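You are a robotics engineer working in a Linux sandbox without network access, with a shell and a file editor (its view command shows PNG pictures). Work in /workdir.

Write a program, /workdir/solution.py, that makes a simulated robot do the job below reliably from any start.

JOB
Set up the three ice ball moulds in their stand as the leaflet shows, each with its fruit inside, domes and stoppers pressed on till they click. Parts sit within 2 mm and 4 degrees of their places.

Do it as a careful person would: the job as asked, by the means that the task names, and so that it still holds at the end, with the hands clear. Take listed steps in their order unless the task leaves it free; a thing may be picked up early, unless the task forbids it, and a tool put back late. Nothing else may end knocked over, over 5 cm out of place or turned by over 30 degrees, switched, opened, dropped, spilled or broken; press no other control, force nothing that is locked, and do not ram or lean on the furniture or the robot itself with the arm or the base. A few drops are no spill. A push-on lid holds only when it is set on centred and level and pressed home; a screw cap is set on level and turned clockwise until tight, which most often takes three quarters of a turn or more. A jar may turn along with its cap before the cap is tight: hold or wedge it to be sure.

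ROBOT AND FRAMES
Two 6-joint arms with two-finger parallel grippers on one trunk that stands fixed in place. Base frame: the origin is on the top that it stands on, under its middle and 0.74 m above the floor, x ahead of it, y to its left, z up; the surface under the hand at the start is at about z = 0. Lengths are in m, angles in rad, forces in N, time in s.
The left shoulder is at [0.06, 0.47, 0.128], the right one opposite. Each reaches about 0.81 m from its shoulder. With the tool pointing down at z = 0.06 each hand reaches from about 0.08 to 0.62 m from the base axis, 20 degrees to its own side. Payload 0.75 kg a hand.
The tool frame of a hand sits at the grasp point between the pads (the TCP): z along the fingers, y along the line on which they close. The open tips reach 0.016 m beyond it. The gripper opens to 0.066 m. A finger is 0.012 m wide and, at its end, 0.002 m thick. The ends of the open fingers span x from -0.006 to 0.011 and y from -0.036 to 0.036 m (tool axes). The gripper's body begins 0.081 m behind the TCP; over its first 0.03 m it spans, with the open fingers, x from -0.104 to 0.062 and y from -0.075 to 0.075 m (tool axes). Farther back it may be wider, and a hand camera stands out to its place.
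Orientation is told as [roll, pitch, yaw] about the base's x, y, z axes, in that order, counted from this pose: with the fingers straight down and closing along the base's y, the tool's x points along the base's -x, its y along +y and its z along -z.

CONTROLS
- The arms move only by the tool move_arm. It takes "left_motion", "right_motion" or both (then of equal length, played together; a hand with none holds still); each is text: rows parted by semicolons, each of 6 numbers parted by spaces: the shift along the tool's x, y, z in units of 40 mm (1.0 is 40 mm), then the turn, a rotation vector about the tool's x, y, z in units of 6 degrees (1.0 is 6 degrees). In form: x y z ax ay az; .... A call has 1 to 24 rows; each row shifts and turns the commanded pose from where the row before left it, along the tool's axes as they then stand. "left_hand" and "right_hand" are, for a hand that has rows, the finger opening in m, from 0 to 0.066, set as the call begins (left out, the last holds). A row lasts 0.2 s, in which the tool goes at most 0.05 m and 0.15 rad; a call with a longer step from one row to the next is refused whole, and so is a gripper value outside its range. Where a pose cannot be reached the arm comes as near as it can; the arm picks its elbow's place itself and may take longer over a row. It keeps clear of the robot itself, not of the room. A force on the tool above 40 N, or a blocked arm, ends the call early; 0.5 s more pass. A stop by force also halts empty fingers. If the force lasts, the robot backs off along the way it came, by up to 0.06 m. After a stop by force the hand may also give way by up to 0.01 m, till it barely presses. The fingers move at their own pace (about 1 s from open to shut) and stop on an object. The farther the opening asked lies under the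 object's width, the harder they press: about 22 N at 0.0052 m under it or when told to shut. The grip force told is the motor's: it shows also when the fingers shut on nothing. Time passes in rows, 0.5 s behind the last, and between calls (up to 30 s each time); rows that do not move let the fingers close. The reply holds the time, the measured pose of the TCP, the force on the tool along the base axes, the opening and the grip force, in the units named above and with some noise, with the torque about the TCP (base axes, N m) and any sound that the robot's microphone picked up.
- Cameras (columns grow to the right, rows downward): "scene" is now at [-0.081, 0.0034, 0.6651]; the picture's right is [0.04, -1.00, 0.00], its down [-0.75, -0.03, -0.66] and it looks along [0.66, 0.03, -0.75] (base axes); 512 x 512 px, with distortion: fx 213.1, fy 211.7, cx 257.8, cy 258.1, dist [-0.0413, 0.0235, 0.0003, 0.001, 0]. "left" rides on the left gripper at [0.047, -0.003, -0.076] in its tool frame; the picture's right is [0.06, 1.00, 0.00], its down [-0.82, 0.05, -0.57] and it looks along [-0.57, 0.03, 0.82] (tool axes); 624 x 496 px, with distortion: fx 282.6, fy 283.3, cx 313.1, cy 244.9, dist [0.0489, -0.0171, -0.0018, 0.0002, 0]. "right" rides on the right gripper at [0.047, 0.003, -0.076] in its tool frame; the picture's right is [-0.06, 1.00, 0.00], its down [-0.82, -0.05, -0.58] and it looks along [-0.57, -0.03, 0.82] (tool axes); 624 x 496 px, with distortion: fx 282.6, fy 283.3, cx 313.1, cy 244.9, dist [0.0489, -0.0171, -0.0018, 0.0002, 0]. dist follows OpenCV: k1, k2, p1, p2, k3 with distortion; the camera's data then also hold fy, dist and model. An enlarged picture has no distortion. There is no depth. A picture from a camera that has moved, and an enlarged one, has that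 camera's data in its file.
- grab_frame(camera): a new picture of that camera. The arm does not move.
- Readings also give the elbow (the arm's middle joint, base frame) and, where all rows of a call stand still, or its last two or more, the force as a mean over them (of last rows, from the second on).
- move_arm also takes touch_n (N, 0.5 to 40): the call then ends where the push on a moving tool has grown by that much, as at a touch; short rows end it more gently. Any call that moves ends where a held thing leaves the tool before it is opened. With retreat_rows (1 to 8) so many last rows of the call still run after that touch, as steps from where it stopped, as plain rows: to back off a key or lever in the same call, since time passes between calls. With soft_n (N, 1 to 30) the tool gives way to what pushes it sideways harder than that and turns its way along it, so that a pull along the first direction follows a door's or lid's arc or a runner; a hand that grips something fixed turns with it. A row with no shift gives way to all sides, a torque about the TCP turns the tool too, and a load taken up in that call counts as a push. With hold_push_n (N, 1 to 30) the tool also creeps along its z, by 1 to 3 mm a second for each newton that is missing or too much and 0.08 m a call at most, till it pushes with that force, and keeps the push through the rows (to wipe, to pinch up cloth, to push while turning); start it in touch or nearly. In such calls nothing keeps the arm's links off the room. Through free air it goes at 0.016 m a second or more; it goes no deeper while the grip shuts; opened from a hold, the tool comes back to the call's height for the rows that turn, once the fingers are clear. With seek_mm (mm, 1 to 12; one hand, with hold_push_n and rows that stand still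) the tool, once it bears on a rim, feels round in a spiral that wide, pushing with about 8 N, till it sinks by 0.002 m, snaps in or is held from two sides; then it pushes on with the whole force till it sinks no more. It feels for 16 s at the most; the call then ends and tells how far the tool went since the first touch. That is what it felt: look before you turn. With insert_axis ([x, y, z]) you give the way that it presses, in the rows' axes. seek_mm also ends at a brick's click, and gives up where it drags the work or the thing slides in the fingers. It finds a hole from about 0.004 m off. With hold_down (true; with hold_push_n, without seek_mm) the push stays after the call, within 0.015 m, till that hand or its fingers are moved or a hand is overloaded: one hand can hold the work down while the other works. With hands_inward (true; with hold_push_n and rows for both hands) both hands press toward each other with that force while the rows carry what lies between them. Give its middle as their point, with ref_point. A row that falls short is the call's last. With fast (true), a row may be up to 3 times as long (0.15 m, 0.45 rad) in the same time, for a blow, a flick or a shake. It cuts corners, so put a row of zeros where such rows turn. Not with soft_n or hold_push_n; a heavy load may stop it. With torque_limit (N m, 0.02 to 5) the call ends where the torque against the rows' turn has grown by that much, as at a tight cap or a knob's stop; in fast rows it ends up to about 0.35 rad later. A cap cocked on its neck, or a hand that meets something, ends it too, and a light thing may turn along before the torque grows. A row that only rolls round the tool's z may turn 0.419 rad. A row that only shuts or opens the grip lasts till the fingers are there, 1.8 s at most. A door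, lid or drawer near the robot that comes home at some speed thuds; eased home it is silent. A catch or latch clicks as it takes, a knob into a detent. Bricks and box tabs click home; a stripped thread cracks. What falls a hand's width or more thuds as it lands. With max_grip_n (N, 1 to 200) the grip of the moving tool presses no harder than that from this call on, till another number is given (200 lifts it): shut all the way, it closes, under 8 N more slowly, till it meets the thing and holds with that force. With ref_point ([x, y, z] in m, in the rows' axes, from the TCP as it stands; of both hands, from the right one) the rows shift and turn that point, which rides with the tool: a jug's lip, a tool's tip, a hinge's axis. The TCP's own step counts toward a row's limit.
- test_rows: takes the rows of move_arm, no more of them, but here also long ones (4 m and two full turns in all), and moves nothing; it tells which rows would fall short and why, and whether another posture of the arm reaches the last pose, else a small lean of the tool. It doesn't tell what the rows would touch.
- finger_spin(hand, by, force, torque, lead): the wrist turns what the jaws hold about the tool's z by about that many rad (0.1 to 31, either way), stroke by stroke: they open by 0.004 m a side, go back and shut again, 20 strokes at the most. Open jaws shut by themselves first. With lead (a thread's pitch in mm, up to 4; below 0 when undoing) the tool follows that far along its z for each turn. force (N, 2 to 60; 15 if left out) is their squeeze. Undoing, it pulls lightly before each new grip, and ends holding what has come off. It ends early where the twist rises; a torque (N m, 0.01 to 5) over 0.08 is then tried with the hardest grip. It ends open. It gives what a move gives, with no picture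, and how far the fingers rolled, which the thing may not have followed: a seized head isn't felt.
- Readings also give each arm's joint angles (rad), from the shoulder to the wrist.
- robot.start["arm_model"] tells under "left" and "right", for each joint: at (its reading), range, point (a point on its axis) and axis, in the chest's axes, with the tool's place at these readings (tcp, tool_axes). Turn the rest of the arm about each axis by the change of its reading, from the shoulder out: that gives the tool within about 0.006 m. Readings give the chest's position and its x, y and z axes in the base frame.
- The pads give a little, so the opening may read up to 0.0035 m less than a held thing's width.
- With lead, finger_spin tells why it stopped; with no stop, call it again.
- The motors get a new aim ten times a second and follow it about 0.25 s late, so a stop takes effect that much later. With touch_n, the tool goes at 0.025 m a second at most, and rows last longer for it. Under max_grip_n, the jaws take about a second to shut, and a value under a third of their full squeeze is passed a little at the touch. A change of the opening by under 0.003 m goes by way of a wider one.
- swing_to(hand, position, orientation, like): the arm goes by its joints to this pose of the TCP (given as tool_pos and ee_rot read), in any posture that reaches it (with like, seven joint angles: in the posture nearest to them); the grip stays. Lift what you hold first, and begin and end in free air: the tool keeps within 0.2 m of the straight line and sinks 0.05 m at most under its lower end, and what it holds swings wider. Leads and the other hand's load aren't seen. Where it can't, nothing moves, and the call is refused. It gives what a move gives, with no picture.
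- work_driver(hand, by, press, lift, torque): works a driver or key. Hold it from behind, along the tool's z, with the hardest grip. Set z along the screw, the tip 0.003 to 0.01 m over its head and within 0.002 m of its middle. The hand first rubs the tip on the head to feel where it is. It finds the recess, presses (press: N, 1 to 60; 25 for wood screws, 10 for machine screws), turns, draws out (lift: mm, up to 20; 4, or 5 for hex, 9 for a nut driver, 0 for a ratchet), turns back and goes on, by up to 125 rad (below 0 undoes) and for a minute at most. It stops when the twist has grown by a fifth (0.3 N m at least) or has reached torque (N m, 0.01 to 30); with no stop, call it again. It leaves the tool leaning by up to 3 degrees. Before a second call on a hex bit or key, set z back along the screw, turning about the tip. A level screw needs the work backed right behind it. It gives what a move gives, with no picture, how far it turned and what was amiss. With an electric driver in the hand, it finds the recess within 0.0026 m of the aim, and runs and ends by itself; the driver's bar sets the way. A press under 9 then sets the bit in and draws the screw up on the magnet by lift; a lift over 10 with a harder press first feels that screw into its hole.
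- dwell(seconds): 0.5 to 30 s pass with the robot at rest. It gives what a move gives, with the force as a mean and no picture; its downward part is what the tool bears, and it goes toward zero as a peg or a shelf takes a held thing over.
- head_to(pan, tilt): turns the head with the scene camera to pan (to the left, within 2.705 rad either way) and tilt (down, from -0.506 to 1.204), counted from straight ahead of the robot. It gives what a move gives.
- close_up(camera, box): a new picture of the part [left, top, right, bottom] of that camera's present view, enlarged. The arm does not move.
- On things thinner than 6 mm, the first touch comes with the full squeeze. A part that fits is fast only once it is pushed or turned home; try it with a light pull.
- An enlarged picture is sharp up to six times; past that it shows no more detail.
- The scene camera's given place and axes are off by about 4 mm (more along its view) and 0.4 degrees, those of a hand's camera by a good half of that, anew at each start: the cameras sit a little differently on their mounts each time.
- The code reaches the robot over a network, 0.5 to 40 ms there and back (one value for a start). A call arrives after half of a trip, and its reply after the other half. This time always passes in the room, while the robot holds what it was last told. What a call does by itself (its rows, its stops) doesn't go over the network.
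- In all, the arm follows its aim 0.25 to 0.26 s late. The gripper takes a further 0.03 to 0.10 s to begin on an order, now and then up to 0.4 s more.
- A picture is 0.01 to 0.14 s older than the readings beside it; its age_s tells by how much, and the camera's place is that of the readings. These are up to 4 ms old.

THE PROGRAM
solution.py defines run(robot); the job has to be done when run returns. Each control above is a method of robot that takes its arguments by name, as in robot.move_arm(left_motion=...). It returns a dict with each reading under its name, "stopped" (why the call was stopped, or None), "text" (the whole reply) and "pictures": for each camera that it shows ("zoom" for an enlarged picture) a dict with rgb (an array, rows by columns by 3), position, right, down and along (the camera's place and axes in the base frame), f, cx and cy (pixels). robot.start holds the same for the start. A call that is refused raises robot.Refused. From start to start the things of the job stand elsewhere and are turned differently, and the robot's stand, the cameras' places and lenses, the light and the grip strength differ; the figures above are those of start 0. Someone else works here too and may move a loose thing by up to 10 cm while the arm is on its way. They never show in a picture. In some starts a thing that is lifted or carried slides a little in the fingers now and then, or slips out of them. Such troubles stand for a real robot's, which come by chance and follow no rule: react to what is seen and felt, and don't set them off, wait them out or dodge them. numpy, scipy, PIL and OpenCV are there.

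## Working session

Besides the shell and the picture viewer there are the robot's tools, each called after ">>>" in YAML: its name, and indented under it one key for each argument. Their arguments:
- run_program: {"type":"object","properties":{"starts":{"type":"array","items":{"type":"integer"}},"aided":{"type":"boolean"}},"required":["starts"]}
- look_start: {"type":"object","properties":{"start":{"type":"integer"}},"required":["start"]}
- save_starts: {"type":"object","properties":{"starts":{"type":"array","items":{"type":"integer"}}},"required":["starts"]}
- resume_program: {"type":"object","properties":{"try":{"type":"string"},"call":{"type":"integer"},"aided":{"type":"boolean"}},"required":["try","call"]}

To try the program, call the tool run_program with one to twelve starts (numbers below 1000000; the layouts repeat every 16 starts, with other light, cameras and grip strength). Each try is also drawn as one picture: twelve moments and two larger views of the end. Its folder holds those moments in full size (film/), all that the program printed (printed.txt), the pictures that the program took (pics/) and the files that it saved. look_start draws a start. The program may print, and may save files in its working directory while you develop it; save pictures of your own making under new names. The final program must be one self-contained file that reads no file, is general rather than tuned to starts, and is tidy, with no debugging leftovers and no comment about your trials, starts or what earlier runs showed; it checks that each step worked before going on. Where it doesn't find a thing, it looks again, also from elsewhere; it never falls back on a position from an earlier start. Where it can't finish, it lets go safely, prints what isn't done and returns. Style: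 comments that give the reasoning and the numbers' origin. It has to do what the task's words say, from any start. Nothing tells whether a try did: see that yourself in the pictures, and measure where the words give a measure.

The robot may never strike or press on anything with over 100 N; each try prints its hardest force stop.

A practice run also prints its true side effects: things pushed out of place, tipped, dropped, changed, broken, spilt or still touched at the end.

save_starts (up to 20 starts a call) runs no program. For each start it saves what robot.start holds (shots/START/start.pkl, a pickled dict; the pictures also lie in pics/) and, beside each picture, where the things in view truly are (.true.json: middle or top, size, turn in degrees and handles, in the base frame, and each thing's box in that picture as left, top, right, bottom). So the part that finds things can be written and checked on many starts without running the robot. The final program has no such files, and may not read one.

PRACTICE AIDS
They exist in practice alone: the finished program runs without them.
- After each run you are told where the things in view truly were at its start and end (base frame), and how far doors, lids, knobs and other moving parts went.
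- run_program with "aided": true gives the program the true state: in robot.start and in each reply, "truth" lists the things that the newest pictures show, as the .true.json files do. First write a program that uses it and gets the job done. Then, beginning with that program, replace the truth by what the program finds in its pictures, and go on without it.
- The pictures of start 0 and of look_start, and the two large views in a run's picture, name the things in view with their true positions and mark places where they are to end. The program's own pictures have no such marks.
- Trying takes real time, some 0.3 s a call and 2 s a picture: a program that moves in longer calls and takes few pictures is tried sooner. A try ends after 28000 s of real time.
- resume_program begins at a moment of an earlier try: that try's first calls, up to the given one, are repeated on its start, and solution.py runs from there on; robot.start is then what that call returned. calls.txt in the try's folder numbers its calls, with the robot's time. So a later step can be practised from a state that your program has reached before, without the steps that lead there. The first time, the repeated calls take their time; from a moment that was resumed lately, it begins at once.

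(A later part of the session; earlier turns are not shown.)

```bash
cd /workdir; cat dev/build.py; cat dev/lint.py; cat dev/src/d_bench.py
```

```text
import glob,re,ast,sys
head='''"""Set up three ice ball moulds in their stand: cups, fruit, domes, stoppers.

The scene camera finds the stand and the parts by fitting their shapes to its pictures. The arms'
readings are some millimetres and degrees off, so each grasp and each insertion is lined up by the
hand's own camera. A cup or a fruit counts as in place when it is seen there, a dome or a stopper
when it has clicked. After every step, and after any mishap, the table is looked over again.
"""
'''
text=head+''.join(open(f).read() for f in sorted(glob.glob('/workdir/dev/src/*.py')))
lines=[l for l in text.split('\n') if not l.rstrip().endswith('#DBG')]
text='\n'.join(lines)
text=re.sub(r'\n+(# -{20,})',r'\n\n\n\1',text)
ast.parse(text); assert 'dbg(' not in text and 'show(' not in text
open(sys.argv[1] if len(sys.argv)>1 else '/workdir/solution.py','w').write(text)
print(len(text.split('\n')),'lines; over 120:',sum(len(l)>120 for l in text.split('\n')))
import ast,sys,collections
s=open('/tmp/built.py').read(); t=ast.parse(s)
used=collections.Counter()
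for n in ast.walk(t):
    if isinstance(n,ast.Name) and isinstance(n.ctx,ast.Load): used[n.id]+=1
    if isinstance(n,ast.Attribute) and isinstance(n.ctx,ast.Load): used[n.attr]+=1
for n in ast.walk(t):
    if isinstance(n,(ast.FunctionDef,ast.ClassDef)) and not used[n.name] and not n.name.startswith('__'): print('unused def',n.name)
    if isinstance(n,ast.Attribute) and isinstance(n.ctx,ast.Store) and not used[n.attr]: print('unused attr',n.attr)
    if isinstance(n,ast.FunctionDef):
        loads={m.id for m in ast.walk(n) if isinstance(m,ast.Name) and isinstance(m.ctx,ast.Load)}
        for m in ast.walk(n):
            if isinstance(m,ast.Name) and isinstance(m.ctx,ast.Store) and m.id not in loads and m.id!='_': print('unused local',n.name,m.id)
        for a in n.args.args:
            if a.arg not in loads and a.arg!='self': print('unused arg',n.name,a.arg)
for n in t.body:
    if isinstance(n,ast.Assign):
        for m in ast.walk(n):
            if isinstance(m,ast.Name) and isinstance(m.ctx,ast.Store) and not used[m.id]: print('unused const',m.id)
import builtins
defined={m.id for m in ast.walk(t) if isinstance(m,ast.Name) and isinstance(m.ctx,ast.Store)}|{n.name for n in ast.walk(t) if isinstance(n,(ast.FunctionDef,ast.ClassDef,ast.ExceptHandler))}|{a.arg for a in ast.walk(t) if isinstance(a,ast.arg)}|{(a.asname or a.name) for a in ast.walk(t) if isinstance(a,ast.alias)}|set(dir(builtins))
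print('undefined',{m.id for m in ast.walk(t) if isinstance(m,ast.Name)}-defined)
for l in s.split('\n'):
    if len(l)>120: print(l)


# ---------------------------------------------------------------- what lies on the bench

# A part's place when it is home, above its socket's floor: the bowl's bottom is 4 mm thick, the
# dome's 7 mm skirt enters the 36 mm cup, and the stopper's 8.8 mm plug enters the 41 mm dome.
SEAT_HEIGHTS = {"cup": 0, "fruit": 4 * MM, "dome": 29 * MM, "stopper": 61.2 * MM}
TABLE_X, TABLE_Y = (0.0, 0.66), (-0.57, 0.60)        # the part of the table where things are looked for


def off_mast(points):
    """How far each point is from the scene camera's mast, which stands at the origin."""
    return np.hypot(points[..., 0], points[..., 1]) - 0.045


class Relief:
    """A height map of the things on the table, for keeping the hands off them."""

    CELL = 2.5 * MM
    CORNER, SHAPE = np.array([-0.15, -0.7]), (360, 560)
    LEVELS = np.array([11.5, 21, 25, 30, 36, 42, 48, 56, 68, 82, 96, 130, 180, 230, 290]) * MM

    def __init__(self, heights=None):
        self.heights = np.zeros(self.SHAPE, np.float32) if heights is None else heights.copy()
        self.layers = None

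    @classmethod
    def cells(cls, points):
        """Column and row in the map."""
        return ((np.asarray(points)[..., :2] - cls.CORNER) / cls.CELL)[..., ::-1]

    @classmethod
    def grid(cls, height):
        rows, columns = np.indices(cls.SHAPE)
        return np.dstack([cls.CORNER[0] + rows * cls.CELL, cls.CORNER[1] + columns * cls.CELL,
                          np.full(cls.SHAPE, height)])

    def add(self, hulls):
        for points in hulls:
            body = np.zeros_like(self.heights)
            cv2.fillConvexPoly(body, cv2.convexHull(np.round(self.cells(points)).astype(np.int32)), points[:, 2].max())
            np.maximum(self.heights, body, out=self.heights)
        self.layers = None

    def height_at(self, point):
        column, row = np.clip(np.round(self.cells(point)).astype(int), 0, np.array(self.SHAPE[::-1]) - 1)
        return self.heights[row, column]

    def gaps(self, points):
        """For each level that things reach, how far the points are from such things, seen from above."""
        if self.layers is None:
            self.layers = []
            for below, level in zip(np.r_[1 * MM, self.LEVELS], self.LEVELS):
                mask = (self.heights > below).astype(np.uint8)
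                if (self.heights[mask > 0] <= level).any():
                    gap = cv2.distanceTransform(1 - mask, cv2.DIST_L2, 5) - cv2.distanceTransform(mask, cv2.DIST_L2, 5)
                    self.layers.append((level, gap * self.CELL))
        cells = self.cells(points)
        return [(level, sample(gap, cells)) for level, gap in self.layers]

    def clearance(self, points):
        """How far each point is from the nearest thing, the table apart; negative inside one."""
        return np.min([np.maximum(gap, points[..., 2] - level) for level, gap in self.gaps(points)], axis=0)

    def highest_near(self, points, reach):
        return np.max([level * (gap < reach) for level, gap in self.gaps(points)], axis=0)


def from_above(view, image, height):
    """An image of the view, laid out like the relief's map as if all were at that height."""
    pixels = view.project(Relief.grid(height)).astype(np.float32)
    return cv2.remap(image, pixels[..., 0], pixels[..., 1], cv2.INTER_NEAREST)


def on_table(places):
    x, y = places[..., 0], places[..., 1]
    return (x > TABLE_X[0]) & (x < TABLE_X[1]) & (y > TABLE_Y[0]) & (y < TABLE_Y[1])


def outlines(mask, least_area):
    contours = cv2.findContours(mask.astype(np.uint8), cv2.RETR_EXTERNAL, cv2.CHAIN_APPROX_SIMPLE)[0]
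    return [contour for contour in contours if cv2.contourArea(contour) > least_area]


def leaflet_mask(view, stand_middle):
    """The leaflet is the white thing behind the stand; its drawings would pass for parts."""
    darkest, brightest = view.rgb.min(axis=2), view.rgb.max(axis=2)
    rows, columns = np.indices(darkest.shape)
    places = view.on_level(np.dstack([columns, rows]), 0) - stand_middle
    # Glare pales the wood, so white is judged against the table's own tint.
    tint = 1 - darkest / (brightest + 1)
    white = (tint < 0.25 * np.median(tint)) & (darkest > 0.7 * np.median(brightest))
    white &= (np.abs(places[..., 1]) < 0.45) & (places[..., 0] > 0.09)
    white = cv2.morphologyEx(white.astype(np.uint8), cv2.MORPH_CLOSE, np.ones((5, 5)))
    mask = view.blank()
    for contour in outlines(cv2.morphologyEx(white, cv2.MORPH_OPEN, np.ones((7, 7))), 500):
        if contour[..., 1].min() < 10:    # it is tall, and runs out of the picture
            cv2.fillConvexPoly(mask, cv2.convexHull(contour), 1)
    return mask


def board_heights(views):
    """The boards are dark brown rectangles; the tan rings on them stand up to 21 mm high."""
    dark, tan = np.zeros(Relief.SHAPE, np.uint8), np.zeros(Relief.SHAPE, np.uint8)
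    within = on_table(Relief.grid(0))
    for view in views:
        red, green, blue = np.moveaxis(from_above(view, view.rgb, BOARD_TOP), 2, 0)
        wooden = within & (red > 1.15 * green) & (green > 1.05 * blue) | within & (green > 1.25 * blue)
        wooden &= from_above(view, 1 - view.hidden, BOARD_TOP) > 0
        table = np.percentile(green[wooden], 60)
        dark |= wooden & (green < 0.64 * table)
        tan |= wooden & (green > 0.72 * table)
    heights = np.zeros(Relief.SHAPE, np.float32)
    solid = cv2.morphologyEx(cv2.morphologyEx(dark, cv2.MORPH_CLOSE, np.ones((3, 3))), cv2.MORPH_OPEN, np.ones((9, 9)))
    for contour in outlines(solid, 0.012 / Relief.CELL ** 2):
        cv2.fillConvexPoly(heights, np.round(cv2.boxPoints(cv2.minAreaRect(contour))).astype(np.int32), BOARD_TOP)
    inner = cv2.erode(heights, np.ones((11, 11))) > 0
    heights[cv2.morphologyEx(tan & inner, cv2.MORPH_CLOSE, np.ones((5, 5))) > 0] = 0.0205
    return heights


class Bench:
    """What is known of the stand, the parts and the rest of the table."""

    def __init__(self, robot):
        self.robot = robot
        picture = robot.start["pictures"]["scene"]
        self.lens = Lens(picture, camera_pose(picture))
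        self.parts = [Part(kind, colour) for kind in SEAT_HEIGHTS for colour in COLOURS]
        self.placed = []                  # the parts that are in the stand
        self.stand = None
        self.leaflet, self.boards = Relief(), Relief()
        # The controller keeps the hands out of about such a cylinder round each arm's base.
        chest = robot.start["chest position"]
        self.bases = [0.1 * circle(24) + np.add(model["point"][0], chest) * [1, 1, 0] + 0.08 * UP
                      for model in map(robot.start["arm_model"].get, ("left", "right"))]

    @property
    def loose(self):
        return [part for part in self.parts if part not in self.placed]

    def is_due(self, part):
        """Whether all that goes under the part is in place."""
        return part is next((other for other in self.loose if other.colour == part.colour), None)

    def seat(self, part):
        """The part's home, in the stand's frame."""
        return pose_of(SOCKETS[part.colour] + UP * SEAT_HEIGHTS[part.kind])

    def mounted(self):
        return [Body(part.shape, part.colour, self.seat(part)) for part in self.placed if part.kind == "cup"]

    def cup_of(self, part):
        return next(other for other in self.parts if (other.kind, other.colour) == ("cup", part.colour))

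    def count_in(self, part):
        """Note that the part is in place. What clicks on is one body with its cup from then on."""
        self.placed.append(part)
        if part.kind in JOINED:
            cup = self.cup_of(part)
            cup.shape, cup.doubted = JOINED[part.kind], False

    def stand_hulls(self):
        plate = np.vstack([rectangle(UP * height, PLATE_HALF) for height in (0, PLATE_TOP)])
        return [apply(self.stand, plate)] + [hull for body in RINGS + self.mounted()
                                             for hull in body.solid.placed(self.stand @ body.pose)]

    def relief(self, without=None):
        relief = Relief(np.maximum(self.leaflet.heights, self.boards.heights))
        relief.add(self.stand_hulls() + self.bases)
        for part in self.loose:
            if part.pose is not None and part is not without:
                relief.add(part.shape.placed(part.pose))
        return relief

    def conceal(self, view, part, known=(), whole_label=True):
        """A copy of the view without what looks like the part: labels, the moulds so far, and known parts."""
        view, scale = copy.copy(view), view.scale(self.stand[:3, 3])
        colour, grow = "pink" if part.name == "cherry" else part.colour, int(2.5 * MM * scale) + 1
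        label = view.cover([apply(self.stand, rectangle(label_middle(colour), LABEL_HALF))], grow)
        if not whole_label:               # a patch too wide to fit between the letters is something on the label
            disc = cv2.getStructuringElement(cv2.MORPH_ELLIPSE, (int(13 * MM * scale) | 1,) * 2)
            label &= ~cv2.dilate(cv2.morphologyEx(view.patches(colour, 0), cv2.MORPH_OPEN, disc), np.ones((grow, grow)))
        hulls = [hull for other in known for hull in other.shape.placed(other.pose)]
        for other in self.placed:
            if other.kind not in JOINED and other.cue in (colour, part.cue):
                hulls += other.shape.placed(self.stand @ self.seat(other))
        view.hidden = view.hidden | label | view.cover(hulls, grow)
        return view

    def floors_at(self, place):
        """The heights at which a part seen there may rest: table or board, and on the stand more."""
        if not on_table(place) or self.leaflet.height_at(place) > 0:
            return []
        by_stand = (np.abs(apply(inverse(self.stand), place)[:2]) < PLATE_HALF + 0.015).all()
        return [BOARD_TOP / 2] + ([20 * MM, 40 * MM] if by_stand else [])

    def sight(self, view, parts, wanted, depth_spread, focus, known=()):
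        """Convincing fits of the parts, at places for which wanted(place) holds."""
        found = [sighting for part in parts for sighting in sightings(
            self.conceal(view, part, known, whole_label=part.kind != "stopper" or part.lost_at is None), part,
            lambda place: self.floors_at(place) if wanted(place) else [], depth_spread, focus)]
        # The scene camera is not believed where a closer look has failed twice.
        return [(score - self.doubt_of_height(part, pose), part, pose) for score, part, pose in found
                if view.pose is not self.lens.pose
                or sum(np.linalg.norm(apply(pose, part.shape.middle) - place) < 0.02 for place in part.missed_at) < 2]

    def doubt_of_height(self, part, pose):
        """What comes off the score of a fit that lies high: a little over a socket, more over nothing."""
        middle = apply(inverse(self.stand) @ pose, part.shape.middle)
        over_socket = min(np.linalg.norm((middle - socket)[:2]) for socket in SOCKETS.values()) < RING.radius + 5 * MM
        return (0.04 if over_socket else 0.12) * ramp(lowest(part.shape, pose), 16 * MM, 26 * MM)

    def pick_out(self, view, part, depth_spread, focus, within=1.0):
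        """Whether the view shows the part that near the focus; notes its pose."""
        rivals = [other for other in self.loose if other.cue == part.cue]
        known = [other for other in rivals if other is not part and other.pose is not None and within < 1]
        found = self.sight(view, rivals, lambda place: np.linalg.norm((place - focus)[:2]) < within,
                           depth_spread, focus, known)
        dbg('  sight', [(round(s, 2), p.name, round(lowest(p.shape, q) / MM), round(angle_between(q[:3, 2], UP) / DEG)) for s, p, q in found])  #DBG
        if part not in self.adopt(found):
            return False
        if part.kind in ("fruit", "stopper") or view.pose is self.lens.pose:
            self.lay_down(part, view.eye, 0.014 if view.pose is self.lens.pose else 0.008)
        return True

    def inspect(self, view, part):
        """Whether the view shows the part in its seat, or askew on it; notes its pose."""
        # The stand is placed by all but this mould, whose state is in question.
        around = copy.copy(view)
        others = [body for body in self.mounted() if body.colour != part.colour]
        if part.kind != "fruit" and part.shape is not CUP:
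            around.hidden = view.hidden | view.cover(DOME.placed(self.stand @ self.seat(Part("dome", part.colour))), 6)
        stand, _, quality = fit_stand(around, self.stand, others, [0.002] * 3 + [0.01] * 3, 0.005)
        view = view.in_frame(stand if quality > 0.3 else self.stand)
        pose = fit_on_seat(view, part, self.seat(part), self.mounted())
        show(view, [] if pose is None else [(pose, part.edges(apply(inverse(pose), view.eye)))])  #DBG
        part.pose = None if pose is None else self.stand @ pose
        dbg('  seat?', quality, (stand - self.stand)[:3, 3] / MM, pose is not None and np.array(self.off_home(part)) / [MM, MM, DEG])  #DBG
        return pose is not None

    def off_home(self, part):
        """How far the part's middle is from its home, sideways and in height, and its tilt."""
        miss = apply(inverse(self.stand @ self.seat(part)), part.middle) - part.shape.middle
        tilt = 0 if part.kind == "fruit" else angle_between(part.pose[:3, 2], UP)
        return np.linalg.norm(miss[:2]), abs(miss[2]), tilt

    def is_on_seat(self, part):
        """Whether it lies in or on what takes it, however askew."""
        return part.pose is not None and self.off_home(part)[0] < 0.026

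    def may_be_on_seat(self, part):
        """Whether the part was seen on its seat, or left the hand near it."""
        seat = apply(self.stand, SOCKETS[part.colour])
        return self.is_on_seat(part) or part.lost_at is not None and np.linalg.norm((part.lost_at - seat)[:2]) < 0.06

    def is_home(self, part):
        # A seated part is centred by its seat; one that has missed it stands on a rim, high or tilted.
        limits = (12 * MM, 9 * MM, 1) if part.kind == "fruit" else (3.5 * MM, 4 * MM, 6 * DEG)
        return part.pose is not None and np.less(self.off_home(part), limits).all()

    # -- the scene camera

    def scene_view(self, points):
        picture = self.robot.close_up(camera="scene", box=self.lens.box_around(points))["pictures"]["zoom"]
        return View(picture, self.lens.pose)

    def stand_guesses(self, view):
        """Where the stand was, then wherever two label-sized patches lie as two of its labels do."""
        if self.stand is not None:
            yield self.stand
        coloured = np.max([view.cue(colour) for colour in COLOURS], axis=0)
        unlettered = cv2.morphologyEx(coloured, cv2.MORPH_CLOSE, np.ones((9, 9)))
        masks = {colour: view.patches(colour, 0) for colour in COLOURS}
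        spots = [(max(COLOURS, key=lambda colour: np.count_nonzero(masks[colour] & blob)),
                  view.on_level(centroid(blob), PLATE_TOP))
                 for blob in blobs(view, (unlettered > 0.42).astype(np.uint8))
                 if 350e-6 < true_area(view, blob, PLATE_TOP) < 1300e-6]
        for (first, here), (second, there) in itertools.combinations(spots, 2):
            apart = label_middle(first) - label_middle(second)
            if first != second and abs(np.linalg.norm(here - there) - np.linalg.norm(apart)) < 0.01:
                rotation = turn_onto(apart, here - there)
                yield pose_of((here - rotation @ label_middle(first)) * [1, 1, 0], rotation)

    def find_stand(self, views):
        for view in views:
            for guess in self.stand_guesses(view):
                pose, _, quality = fit_stand(view, guess, self.mounted(), [0.01, 0.01, 0.006, 0.01, 0.01, 0.1], 0.008)
                if quality > 0.45:
                    if self.stand is None:
                        # The stand is on the table, which corrects the camera's height.
                        self.lens.pose[2, 3] -= pose[2, 3]
                    self.stand = levelled(pose)
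                    return
        raise Trouble("the stand is not to be seen")

    def survey(self):
        """Look over the table in three strips; both hands have to be out of the way."""
        views = [self.scene_view(rectangle(np.array([0.3, y, 0]), (0.26, 0.21))) for y in (0.04, 0.33, -0.27)]
        self.find_stand(views)
        self.check_mounted()
        shadow = np.zeros(Relief.SHAPE, np.uint8)
        for view in views:
            leaflet = leaflet_mask(view, self.stand[:3, 3])
            shadow |= from_above(view, leaflet, 0)
            view.hidden |= leaflet
        # The leaflet leans back from its foot at 56 degrees; take it for 65, and as 0.28 m high.
        behind = np.cumsum(np.maximum.accumulate(shadow, axis=0), axis=0) * Relief.CELL
        self.leaflet = Relief(np.minimum(behind * np.tan(65 * DEG), 0.28).astype(np.float32))
        missing = [part for part in self.loose if not self.still_there(views, part)]
        for part in missing:
            part.pose = None
        found = []
        for view in views:
            margin = 0.035 * view.scale(self.stand[:3, 3])

            def wanted(place):
                pixel = view.project(place)
                return (pixel > margin).all() and (pixel < view.size - margin).all()

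            found += self.sight(view, missing, wanted, 0.004, self.stand[:3, 3])
        found = self.adopt(found)
        for part in found:
            self.hide(views, part)
        self.boards = Relief(board_heights(views))
        for part in found:
            self.lay_down(part, self.lens.eye, 0.014)

    def check_mounted(self):
        """Count as loose again any cup, with what it carries, that does not show straight in its socket."""
        covered = [part.colour for part in self.loose if self.may_be_on_seat(part)]
        cups = [part for part in self.placed if part.kind == "cup" and not part.doubted and part.colour not in covered]
        if cups:
            view = self.scene_view(np.vstack(self.stand_hulls())).in_frame(self.stand)
            for cup in cups:
                pose = fit_on_seat(view, cup, self.seat(cup), [])
                dbg('   mounted', cup.colour, pose is not None and np.array(gap_between(pose, self.seat(cup))) / [MM, DEG])  #DBG
                if pose is None or np.greater(gap_between(pose, self.seat(cup)), (6 * MM, 7 * DEG)).any():
                    self.doubt(cup)

    def doubt(self, cup):
        """Have a cup that counts as in place checked again from close by, and its fruit too while it is open."""
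        dbg(' doubt', cup.name)  #DBG
        for part in list(self.placed):
            if part is cup or part.colour == cup.colour and cup.shape is CUP:
                self.placed.remove(part)
                part.pose, part.doubted = None, True

    def lay_down(self, part, eye, most):
        """Size tells a part's distance poorly: move it along the line of sight until it rests."""
        points, sight = np.vstack(part.shape.placed(part.pose)), unit(part.middle - eye)
        foot = points[points[:, 2] < points[:, 2].min() + 0.5 * MM].mean(axis=0)
        for floor in (BOARD_TOP, 0):
            shift = sight * (floor - foot[2]) / sight[2]
            on_plate = (np.abs(apply(inverse(self.stand), foot + shift)[:2]) < PLATE_HALF).all()
            if abs(shift[2]) < most and (on_plate or self.boards.height_at(foot + shift) > 0) == (floor > 0):
                part.pose = shifted(part.pose, shift)
                return

    def hide(self, views, part, pose=None):
        for view in views:
            view.hidden |= view.cover(part.shape.placed(part.pose if pose is None else pose), 3)

    def still_there(self, views, part):
        if part.pose is None:
            return False
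        view = min(views, key=lambda view: np.abs(view.project(part.middle) - view.size / 2).max())
        spread = [0.004, 0.004, 0.002] + [DEG] * 3
        pose, _ = refine(view, part.pose, part.edges, part.shape.middle, spread, (6, 4, 3, 2))
        outline = part.borne_out(view, pose)[0]
        if len(outline) < 12 or outline.mean() < 0.7 or (part.kind == "fruit" and judge_fruit(view, pose, part) < 0.3):
            return False
        self.hide(views, part, pose)
        return True

    def adopt(self, found):
        """Take the best sighting of each part, and each spot for one part only."""
        taken = []
        for _, part, pose in sorted(found, key=lambda sighting: -sighting[0]):
            middle = apply(pose, part.shape.middle)
            if part not in taken and all(np.linalg.norm((other.middle - middle)[:2]) > 0.016 for other in taken):
                part.pose = pose
                taken.append(part)
        return taken


def levelled(pose):
    """The same place and heading, flat on the table."""
    return pose_of(pose[:3, 3] * [1, 1, 0], turn_onto(pose[:3, 2], UP) @ pose[:3, :3])
```

```bash
cd /workdir; cat dev/src/g_job.py
```

```text
# ---------------------------------------------------------------- the job

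ATTEMPTS = 9                              # for each part, set-downs on the way included
AWKWARD = 4                               # the cost of a plan that tilts the hand far or sets the part down


class Job:
    def __init__(self, robot):
        self.robot, self.bench = robot, Bench(robot)
        self.hands = [Hand(robot, side) for side in ("left", "right")]
        # The last two come from a picture that shows too little for a fit.
        self.setbacks = (Trouble, robot.Refused, ValueError, cv2.error)

    # -- getting about

    def make_room(self, hand):
        for other in self.hands:
            if other is not hand:
                self.park(other)

    def first_allowed(self, options):
        """The cheapest (cost, pose, hand) with a clear way there and back that the controller accepts, or None."""
        for cost, pose, hand in sorted(options, key=lambda option: option[0]):
            if cost < MOST_COST and not hand.was_refused(pose):
                self.make_room(hand)
                hover = backed(pose, HOVER)
                if (way_to(self.bench, hand, hover, 0 if hand.held else FULL_OPEN)
                        and has_way_back(self.bench, hand, hover) and hand.allows([hover, pose])):
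                    return cost, pose, hand
                hand.refused.append(pose)
                dbg('  refused', hand.side, cost, hand.joints_for(pose))  #DBG
        return None

    def go(self, hand, goal, opening=None):
        self.make_room(hand)
        self.move(hand, goal, opening)

    def move(self, hand, goal, opening=None):
        if not hand.exact:
            clear = hand.pose_at(hand.at_height(hand.joints, hand.pose[2, 3] + 0.03))
            with contextlib.suppress(Trouble):
                hand.follow([clear])
            hand.swing(clear)
        way = way_to(self.bench, hand, goal, opening or 0)
        if way is None:
            raise Trouble(f"the {hand.side} hand has no clear way")
        hand.follow(way, stride=0.025 if hand.held else 0.045, opening=opening)

    def park(self, hand):
        if gap_between(hand.pose, hand.rest)[0] > 0.05:
            self.move(hand, hand.rest)

    def calibrate(self, hand):
        """Learn the arm's reading errors from pictures of the stand, taken in several postures."""
        bench, sights, aligned = self.bench, [], hand.align_camera()
        side = np.sign(hand.shoulder[1])
        x = max(0, 0.21 - bench.stand[0, 3])      # the gripper's body has to pass the mast
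        for y, height, roll in ((0.07, 0.13, 0), (0.0, 0.11, 1.4), (0.06, 0.09, -1.4), (0.0, 0.12, -2.6),
                                (0.03, 0.1, 0.7), (0.05, 0.11, -0.7), (0.03, 0.12, 2.4), (0.0, 0.14, -2.0)):
            joints = hand.joints_for(pose_of(apply(bench.stand, [x, side * y, height]), TOOL_DOWN))
            pose = hand.pose_at(np.r_[joints[:5], roll])
            try:
                self.go(hand, pose)
                hand.settle(pose, -UP)
            except Trouble as trouble:  #DBG
                dbg('cal skip', trouble)  #DBG
                continue  #DBG
            except Trouble:
                continue
            aligned = aligned or hand.align_camera()
            seen, quality = fit_stand_widely(hand.look(), bench.stand, bench.mounted())
            dbg('cal', hand.side, quality, (seen - bench.stand)[:3, 3] / MM, turn_vector(seen[:3, :3] @ bench.stand[:3, :3].T) / DEG)  #DBG
            if aligned and quality > 0.4:
                sights.append((hand.joints, bench.stand @ inverse(seen) @ hand.pose))
                agreeing = hand.learn(sights)
                if len(agreeing) >= 4:
                    hand.learn(agreeing)
                    dbg('  learnt', len(sights), hand.offsets * 1000, hand.shift / MM)  #DBG
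                    hand.calibrated = True
                    return
        hand.learn([])
        raise Trouble(f"the {hand.side} camera does not make out its fingers and the stand")

    # -- finding a part

    def look_at(self, point, distance, unlike=None):
        """Bring a hand's camera over the point, from another side than the pose `unlike`."""
        relief = self.bench.relief()
        options = [option for hand in self.hands for option in viewpoints(hand, relief, point, distance)]
        if unlike is not None:
            options = [(cost + 2 * (pose[:3, 0] @ unlike[:3, 0] > -0.3), pose, hand) for cost, pose, hand in options]
        choice = self.first_allowed(options)
        if choice:
            self.go(choice[2], choice[1], FULL_OPEN)
            return choice[2]
        return None

    def look_in_seat(self, part):
        """Look from close by whether the part is in or on its seat, which the scene camera tells poorly."""
        bench = self.bench
        elsewhere = None if bench.is_on_seat(part) else part.pose
        hand = self.look_at(apply(bench.stand @ bench.seat(part), UP * part.shape.height), HOVER)
        if not (hand and bench.inspect(hand.look(), part)):
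            part.pose = elsewhere

    def search(self, part):
        """Whether a part that the survey missed is found in enlarged pictures, or by the hands."""
        bench = self.bench
        last = bench.stand[:3, 3] if part.lost_at is None else part.lost_at * [1, 1, 0]
        for hand in self.hands:
            self.park(hand)
        tiles = [np.array([x, y, 0]) for x in (0.1, 0.3, 0.5) for y in np.arange(-0.5, 0.6, 0.2)]
        tiles.sort(key=lambda tile: np.linalg.norm(tile - last))
        for tile in [last] + tiles:
            view = bench.scene_view(rectangle(tile, (0.13, 0.13)))
            if bench.pick_out(view, part, 0.005, tile):
                return True
        self.look_in_seat(part)
        if part.pose is not None:
            return True
        pose = None
        for spot in [last, last] + [apply(bench.stand, [0.02, y, 0]) for y in (0.04, -0.04) * 2] + tiles:
            with contextlib.suppress(Trouble):        # a place that the arm does not get to is left out
                hand = self.look_at(spot, 0.16, pose)
                if hand:
                    pose = hand.pose
                    if bench.pick_out(hand.look(), part, 0.008, spot):
                        return True
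        return False

    def spot(self, hand, part):
        """Find the part anew with the hand's camera."""
        bench, expected = self.bench, part.middle
        if bench.is_on_seat(part):
            found = bench.inspect(hand.look(), part)
        else:
            view = hand.look(NEAR_VIEW)
            found = bench.pick_out(view, part, 0.008, expected, 0.04)
            if found:  #DBG
                dbg('  spot', (part.middle - expected) / MM, angle_between(part.pose[:3, 2], UP) / DEG)  #DBG
                show(view, [(part.pose, part.edges(apply(inverse(part.pose), view.eye)))])  #DBG
        if not found:
            part.pose, part.lost_at = None, expected
            part.missed_at.append(expected)
            part.grasps.append(hand.pose)
            raise Trouble(f"the {part.name} is not where it was seen")

    # -- taking it

    def hover_over(self, part):
        """Bring the best placed hand over the part; returns it and its pose for the grasp."""
        looking = None
        for _ in range(6):
            options = []
            for hand in self.hands:
                for cost, pose, _ in pick_options(self.bench, hand, part):
                    if looking:           # changing hand or posture has to be worth it
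                        cost += 0.5 * gap_between(pose, hand.pose)[1] if hand is looking else 1.5
                    cost += sum(gap_between(pose, tried)[1] < 25 * DEG for tried in part.grasps)
                    options.append((cost, pose, hand))
            if not looking and cheapest(options) > AWKWARD:
                # Before going to such lengths, make sure from above how it lies.
                looking = self.look_at(part.middle, HOVER + part.shape.height / 2, (part.grasps or [None])[-1])
                if looking:
                    self.spot(looking, part)
                    continue
            choice = self.first_allowed(options)
            if choice is None:
                part.snags += 1
                raise Trouble(f"no hand gets at the {part.name}")
            cost, pose, hand = choice
            dbg(' plan', hand.side, cost, 'tilt', angle_between(pose[:3, 2], -UP) / DEG, 'lean', angle_between(pose[:3, 2], -squared(part)[:3, 2]) / DEG, hand.joints_for(pose))  #DBG
            shift, angle = gap_between(hand.pose, backed(pose, HOVER))
            if hand is looking and shift < 0.025 and angle < 18 * DEG:
                part.grasps.append(pose)
                return hand, pose
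            self.go(hand, backed(pose, HOVER), FULL_OPEN)
            self.spot(hand, part)
            looking = hand
        raise Trouble(f"the {part.name} looks different from each side")

    def line_up_on(self, hand, part, pose):
        """Hold the fingertips just short of the part, checking where it lies; returns the pose for the grasp."""
        point = UP * part.grip.height
        short = TIPS[2] - np.vstack(part.shape.placed(inverse(pose) @ part.pose))[:, 2].min() + 6 * MM
        for _ in range(5):
            hand.settle(backed(pose, short), pose[:3, 2], opening=take_width(part))
            if self.bench.is_on_seat(part):       # there it merges with its mould from so near
                break
            view, before = hand.look(NEAR_VIEW), squared(part)
            part.pose, _ = refine(view, before, part.edges, point, [0.003, 0.003, 0.001] + [3 * DEG] * 3, narrowing(12))
            show(view, [(part.pose, part.edges(apply(inverse(part.pose), view.eye)))])  #DBG
            outline = part.borne_out(self.bench.conceal(view, part), part.pose)[0]
            if outline.sum() < 0.4 * len(outline) + 3:
                part.pose, part.lost_at = None, part.middle
                raise Trouble(f"the {part.name} has moved")
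            pose = shifted(pose, apply(part.pose, point) - apply(before, point))
            miss = apply(inverse(hand.pose), backed(pose, short)[:3, 3])
            dbg('  near', outline.mean(), (apply(part.pose, point) - apply(before, point)) / MM, 'miss', miss / MM)  #DBG
            # Along the line on which they close, the pads will centre it. A miss in depth means
            # that a joint has stuck, and will jump on the way down.
            if (np.abs(miss) < [1.7 * MM, min(2.6 * MM, part.grip.play / 3), 3.5 * MM]).all():
                break
        return pose

    def pick(self, part):
        """Close a hand on the part; returns that hand."""
        hand, pose = self.hover_over(part)
        for attempt in range(3):
            if attempt:
                hand.follow([backed(pose, 0.02)], stride=0.01)
            pose = self.line_up_on(hand, part, pose)
            stopped = hand.slide(pose, touch_n=12)
            dbg('  down', stopped, apply(inverse(hand.pose), pose[:3, 3]) / MM, hand.force)  #DBG
            # Too deep, the fingertips would meet the seat; too shallow, they would hardly hold.
            if stopped or np.linalg.norm(apply(inverse(hand.pose), pose[:3, 3])[::2]) < 2.8 * MM:
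                break
        # Whatever happens from here on, the part has to be looked for again.
        lying, part.pose, part.lost_at = squared(part), None, part.middle
        if stopped:
            part.snags += 1
            raise Trouble(f"the fingers met something at the {part.name}")
        hand.grip(0, max_grip_n=8 if part.kind == "fruit" else 200)
        dbg('  width', hand.opening / MM, part.grip.width / MM)  #DBG
        if not -4.5 * MM < hand.opening - part.grip.width < 1.5 * MM:
            part.snags += 1
            hand.grip(take_width(part))
            raise Trouble(f"the fingers did not close on the {part.name}")
        # The pads have centred it between them.
        grasp, point = inverse(hand.pose) @ lying, UP * part.grip.height
        rotation = turn_onto(grasp[:3, 2], grasp[:3, 2] * [1, 0, 1]) @ grasp[:3, :3]
        hand.held, hand.grasp = part, pose_of(apply(grasp, point) * [1, 0, 1] - rotation @ point, rotation)
        return hand

    # -- setting it in

    def let_go(self, hand, opening, way_out):
        hand.held.lost_at, hand.held = hand.pose[:3, 3], None
        hand.grip(opening)
        hand.follow([shifted(hand.pose, distance * way_out) for distance in (0.025, HOVER)], stride=0.02)

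    def line_up(self, hand, pose, wary):
        """Hold the part just over its seat, true to the stand as the hand's camera sees it.

        Returns the tool's pose with the part home and the direction in; None if the grasp is in doubt.
        """
        bench, part = self.bench, hand.held
        entry, stand = ENTRY[part.kind], bench.stand
        for attempt in range(7):
            gap = 4 * MM if attempt else 16 * MM
            hand.settle(shifted(pose, stand[:3, 2] * (entry + gap)), -stand[:3, 2])
            view = hand.look()
            blends = part.kind == "stopper"
            if not hand.see_held(view, blends) and (wary and not attempt or not blends):
                return None
            stand, _, quality = fit_stand(view, stand, bench.mounted(), [0.003] * 3 + [0.012] * 3, 0.004)
            show(view, [(stand, stand_edges(apply(inverse(stand), view.eye), bench.mounted()))], same=True)  #DBG
            if quality < 0.35:
                raise Trouble("the stand is not where it was seen")
            seat, now = stand @ bench.seat(part), hand.pose @ hand.grasp
            if part.kind == "fruit":
                foot = apply(now, part.shape.middle) - UP * part.shape.radius
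                tilt, home = 0, shifted(now, seat[:3, 3] - foot)
            else:
                foot, tilt = now[:3, 3], angle_between(now[:3, 2], seat[:3, 2])
                home = pose_of(seat[:3, 3], turn_onto(now[:3, 2], seat[:3, 2]) @ now[:3, :3])
            pose, miss = home @ inverse(hand.grasp), apply(inverse(seat), foot)
            dbg('  line', quality, (apply(stand, SOCKETS[part.colour]) - apply(bench.stand, SOCKETS[part.colour])) / MM, turn_vector(stand[:3, :3] @ bench.stand[:3, :3].T) / DEG, 'miss', (miss - UP * (entry + gap)) / MM, tilt / DEG)  #DBG
            # The chamfers take up 2.3 mm (stopper) to 3.5 mm (dome); the way in adds about one.
            leeway = (0.8 if part.kind == "stopper" else 1.2) + 0.15 * attempt
            if attempt and np.linalg.norm(miss[:2]) < leeway * MM and tilt < 2 * DEG:
                return pose, -stand[:3, 2]
        raise Trouble(f"the {part.name} does not come true over its seat")

    def press(self, hand, pose, way_in):
        """Push the held part in until a cup has arrived or the others click; returns whether so."""
        part, clicks = hand.held, hand.clicks

        def height():
            return (pose - hand.pose)[:3, 3] @ way_in

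        def is_home():
            # A cup that is caught on its socket's rim stands 11 mm high or more.
            return hand.clicks > clicks or part.kind == "cup" and height() < 5.5 * MM

        try:
            # The arm is soft: each millimetre that it is held up adds about a newton.
            for aim in np.arange(ENTRY[part.kind] - 3 * MM, -6.5 * MM, -4 * MM):
                stopped = hand.slide(shifted(pose, -way_in * aim), stride=0.003)
                dbg('   press', aim / MM, stopped, (hand.pose - pose)[:3, 3] / MM, hand.force, is_home())  #DBG
                arrived = hand.clicks > clicks or part.kind == "cup" and height() < 1.5 * MM
                if stopped or arrived or height() > aim + 4 * MM:
                    break
            # Silicone clings to a chamfer, and more force would only rock the part in the pads.
            for force in (10, 16):
                if not is_home():
                    hand.seek(way_in, force)
                    dbg('   seek', force, (hand.pose - pose)[:3, 3] / MM, hand.force, is_home(), self.robot.log[-1][2]['stopped'])  #DBG
        finally:
            part.clicked = hand.clicks > clicks
        return is_home()

    def check_hold(self, hand, jolted):
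        """Measure how the part sits in the fingers; a stopper has to be seen against another colour."""
        if hand.held.kind == "stopper":
            pose = clear_backdrop(self.bench, hand)
            if pose is not None:
                self.go(hand, pose)
        if not hand.see_held(hand.look(), jolted=jolted):
            raise Trouble(f"the {hand.held.name} cannot be made out in the hand")

    def set_in(self, hand, pose, wary):
        """One go at setting the held part in; returns whether it has gone in and been let go."""
        part = hand.held
        self.go(hand, shifted(pose, UP * (ENTRY[part.kind] + 22 * MM)))
        lined_up = self.line_up(hand, pose, wary)
        if lined_up is None:
            return False
        pose, way_in = lined_up
        if part.kind == "fruit":
            # The fingers fit into the cup until the fruit is 12 mm over the bowl's bottom.
            hand.slide(shifted(pose, -way_in * 12 * MM))
            self.let_go(hand, part.grip.width + EASE, -way_in)
            hand.grip(FULL_OPEN)
        elif self.press(hand, pose, way_in):
            self.let_go(hand, open_width(part), -hand.pose[:3, 2])
        else:
            hand.slide(shifted(pose, -way_in * (ENTRY[part.kind] + 16 * MM)))
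        return hand.held is None

    def set_down(self, hand):
        """Set the held part down on a free spot, from where the next grasp can take it home."""
        part = hand.held
        choice = self.first_allowed(relay_options(self.bench, self.bench.relief(), hand, self.hands))
        dbg(' relay', choice and (choice[0], choice[1][:3, 3]))  #DBG
        if choice is None:
            raise Trouble(f"there is nowhere to set the {part.name} down")
        lying = choice[1] @ hand.grasp
        self.go(hand, shifted(choice[1], 0.025 * UP))
        hand.see_held(hand.look())
        pose = lying @ inverse(hand.grasp)
        hand.settle(shifted(pose, 0.01 * UP), -UP)
        hand.slide(shifted(pose, -2 * MM * UP), stride=0.003)
        dbg('  set down', (hand.pose - pose)[:3, 3] / MM, hand.force)  #DBG
        self.let_go(hand, open_width(part), -hand.pose[:3, 2])

    def deliver(self, hand):
        """Take the held part to its seat, if this hand can; returns whether it is in place."""
        bench, part = self.bench, hand.held
        hand.follow([shifted(hand.pose, 0.025 * UP)], stride=0.015)
        for attempt in range(3):
            self.check_hold(hand, jolted=attempt > 0)
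            relief = bench.relief()
            options = [option for hold in holds_of(hand) for option in seat_options(bench, relief, hand, part, hold)]
            choice = self.first_allowed([option for option in options if option[0] < RELAY_COST + 1])
            dbg(' seat', cheapest(options), choice and hand.joints_for(choice[1]))  #DBG
            if choice is None:
                self.set_down(hand)
                return False
            if self.set_in(hand, choice[1], wary=attempt == 0):
                dbg(bench.inspect(hand.look(), part)) if part.clicked else 0  #DBG
                return part.clicked or bench.inspect(hand.look(), part) and bench.is_home(part)
        if part.kind in JOINED:
            bench.doubt(bench.cup_of(part))
        raise Trouble(f"the {part.name} does not go in")

    def mount(self, part):
        """One attempt to get the part home, from wherever it is; returns whether it is there."""
        bench = self.bench
        if part.clicked:                  # in an attempt that was cut short afterwards
            return True
        if bench.may_be_on_seat(part):
            self.look_in_seat(part)
        if part.pose is None and not self.search(part):
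            raise Trouble(f"the {part.name} is nowhere to be seen")
        return part.kind in ("cup", "fruit") and bench.is_home(part) or self.deliver(self.pick(part))

    # -- the whole

    def clear_away(self):
        """Put down what is held, and park both hands."""
        for hand in self.hands:
            if hand.held:
                try:
                    self.set_down(hand)
                except self.setbacks:
                    if hand.held:         # lower it onto whatever lies beneath
                        relief, points = self.bench.relief(), apply(hand.pose, hand.outline(hand.opening))
                        drop = min(point[2] - relief.height_at(point) for point in points)
                        hand.slide(shifted(hand.pose, -UP * max(0, drop - 2 * MM)))
                        self.let_go(hand, open_width(hand.held), UP)
        for hand in self.hands:
            self.park(hand)

    def prepare(self):
        """Clear the view, look the table over, and calibrate the arms the first time."""
        self.clear_away()
        self.bench.survey()
        for hand in self.hands:
            if not hand.calibrated:
                self.calibrate(hand)

    def do(self):
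        """Work through the parts in the leaflet's order: cups, fruit, domes, stoppers."""
        bench, attempts = self.bench, collections.Counter()
        for hand in self.hands:
            hand.swing(hand.rest)
        while attempts[None] < ATTEMPTS:
            part = None
            try:
                self.prepare()
                part = next((part for part in bench.loose if bench.is_due(part) and attempts[part] < ATTEMPTS), None)
                if part is None:
                    return
                dbg('==', part.name)  #DBG
                if self.mount(part):
                    bench.count_in(part)
                    continue
            except self.setbacks as trouble:
                print(f"Looking again: {trouble}.")
                dbg('!!', trouble if isinstance(trouble, Trouble) else 'EXC ' + __import__('traceback').format_exc().replace('\n', '|')[-600:])  #DBG
            attempts[part] += 1


def run(robot):
    job = Job(robot)
    try:
        job.do()
    finally:
        try:
            job.clear_away()
        except job.setbacks as trouble:
            print(f"The hands are not parked: {trouble}.")
        missing = [part.name for part in job.bench.loose]
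        print("Not in place: " + ", ".join(missing) + "." if missing else "All three moulds are set up.")
```

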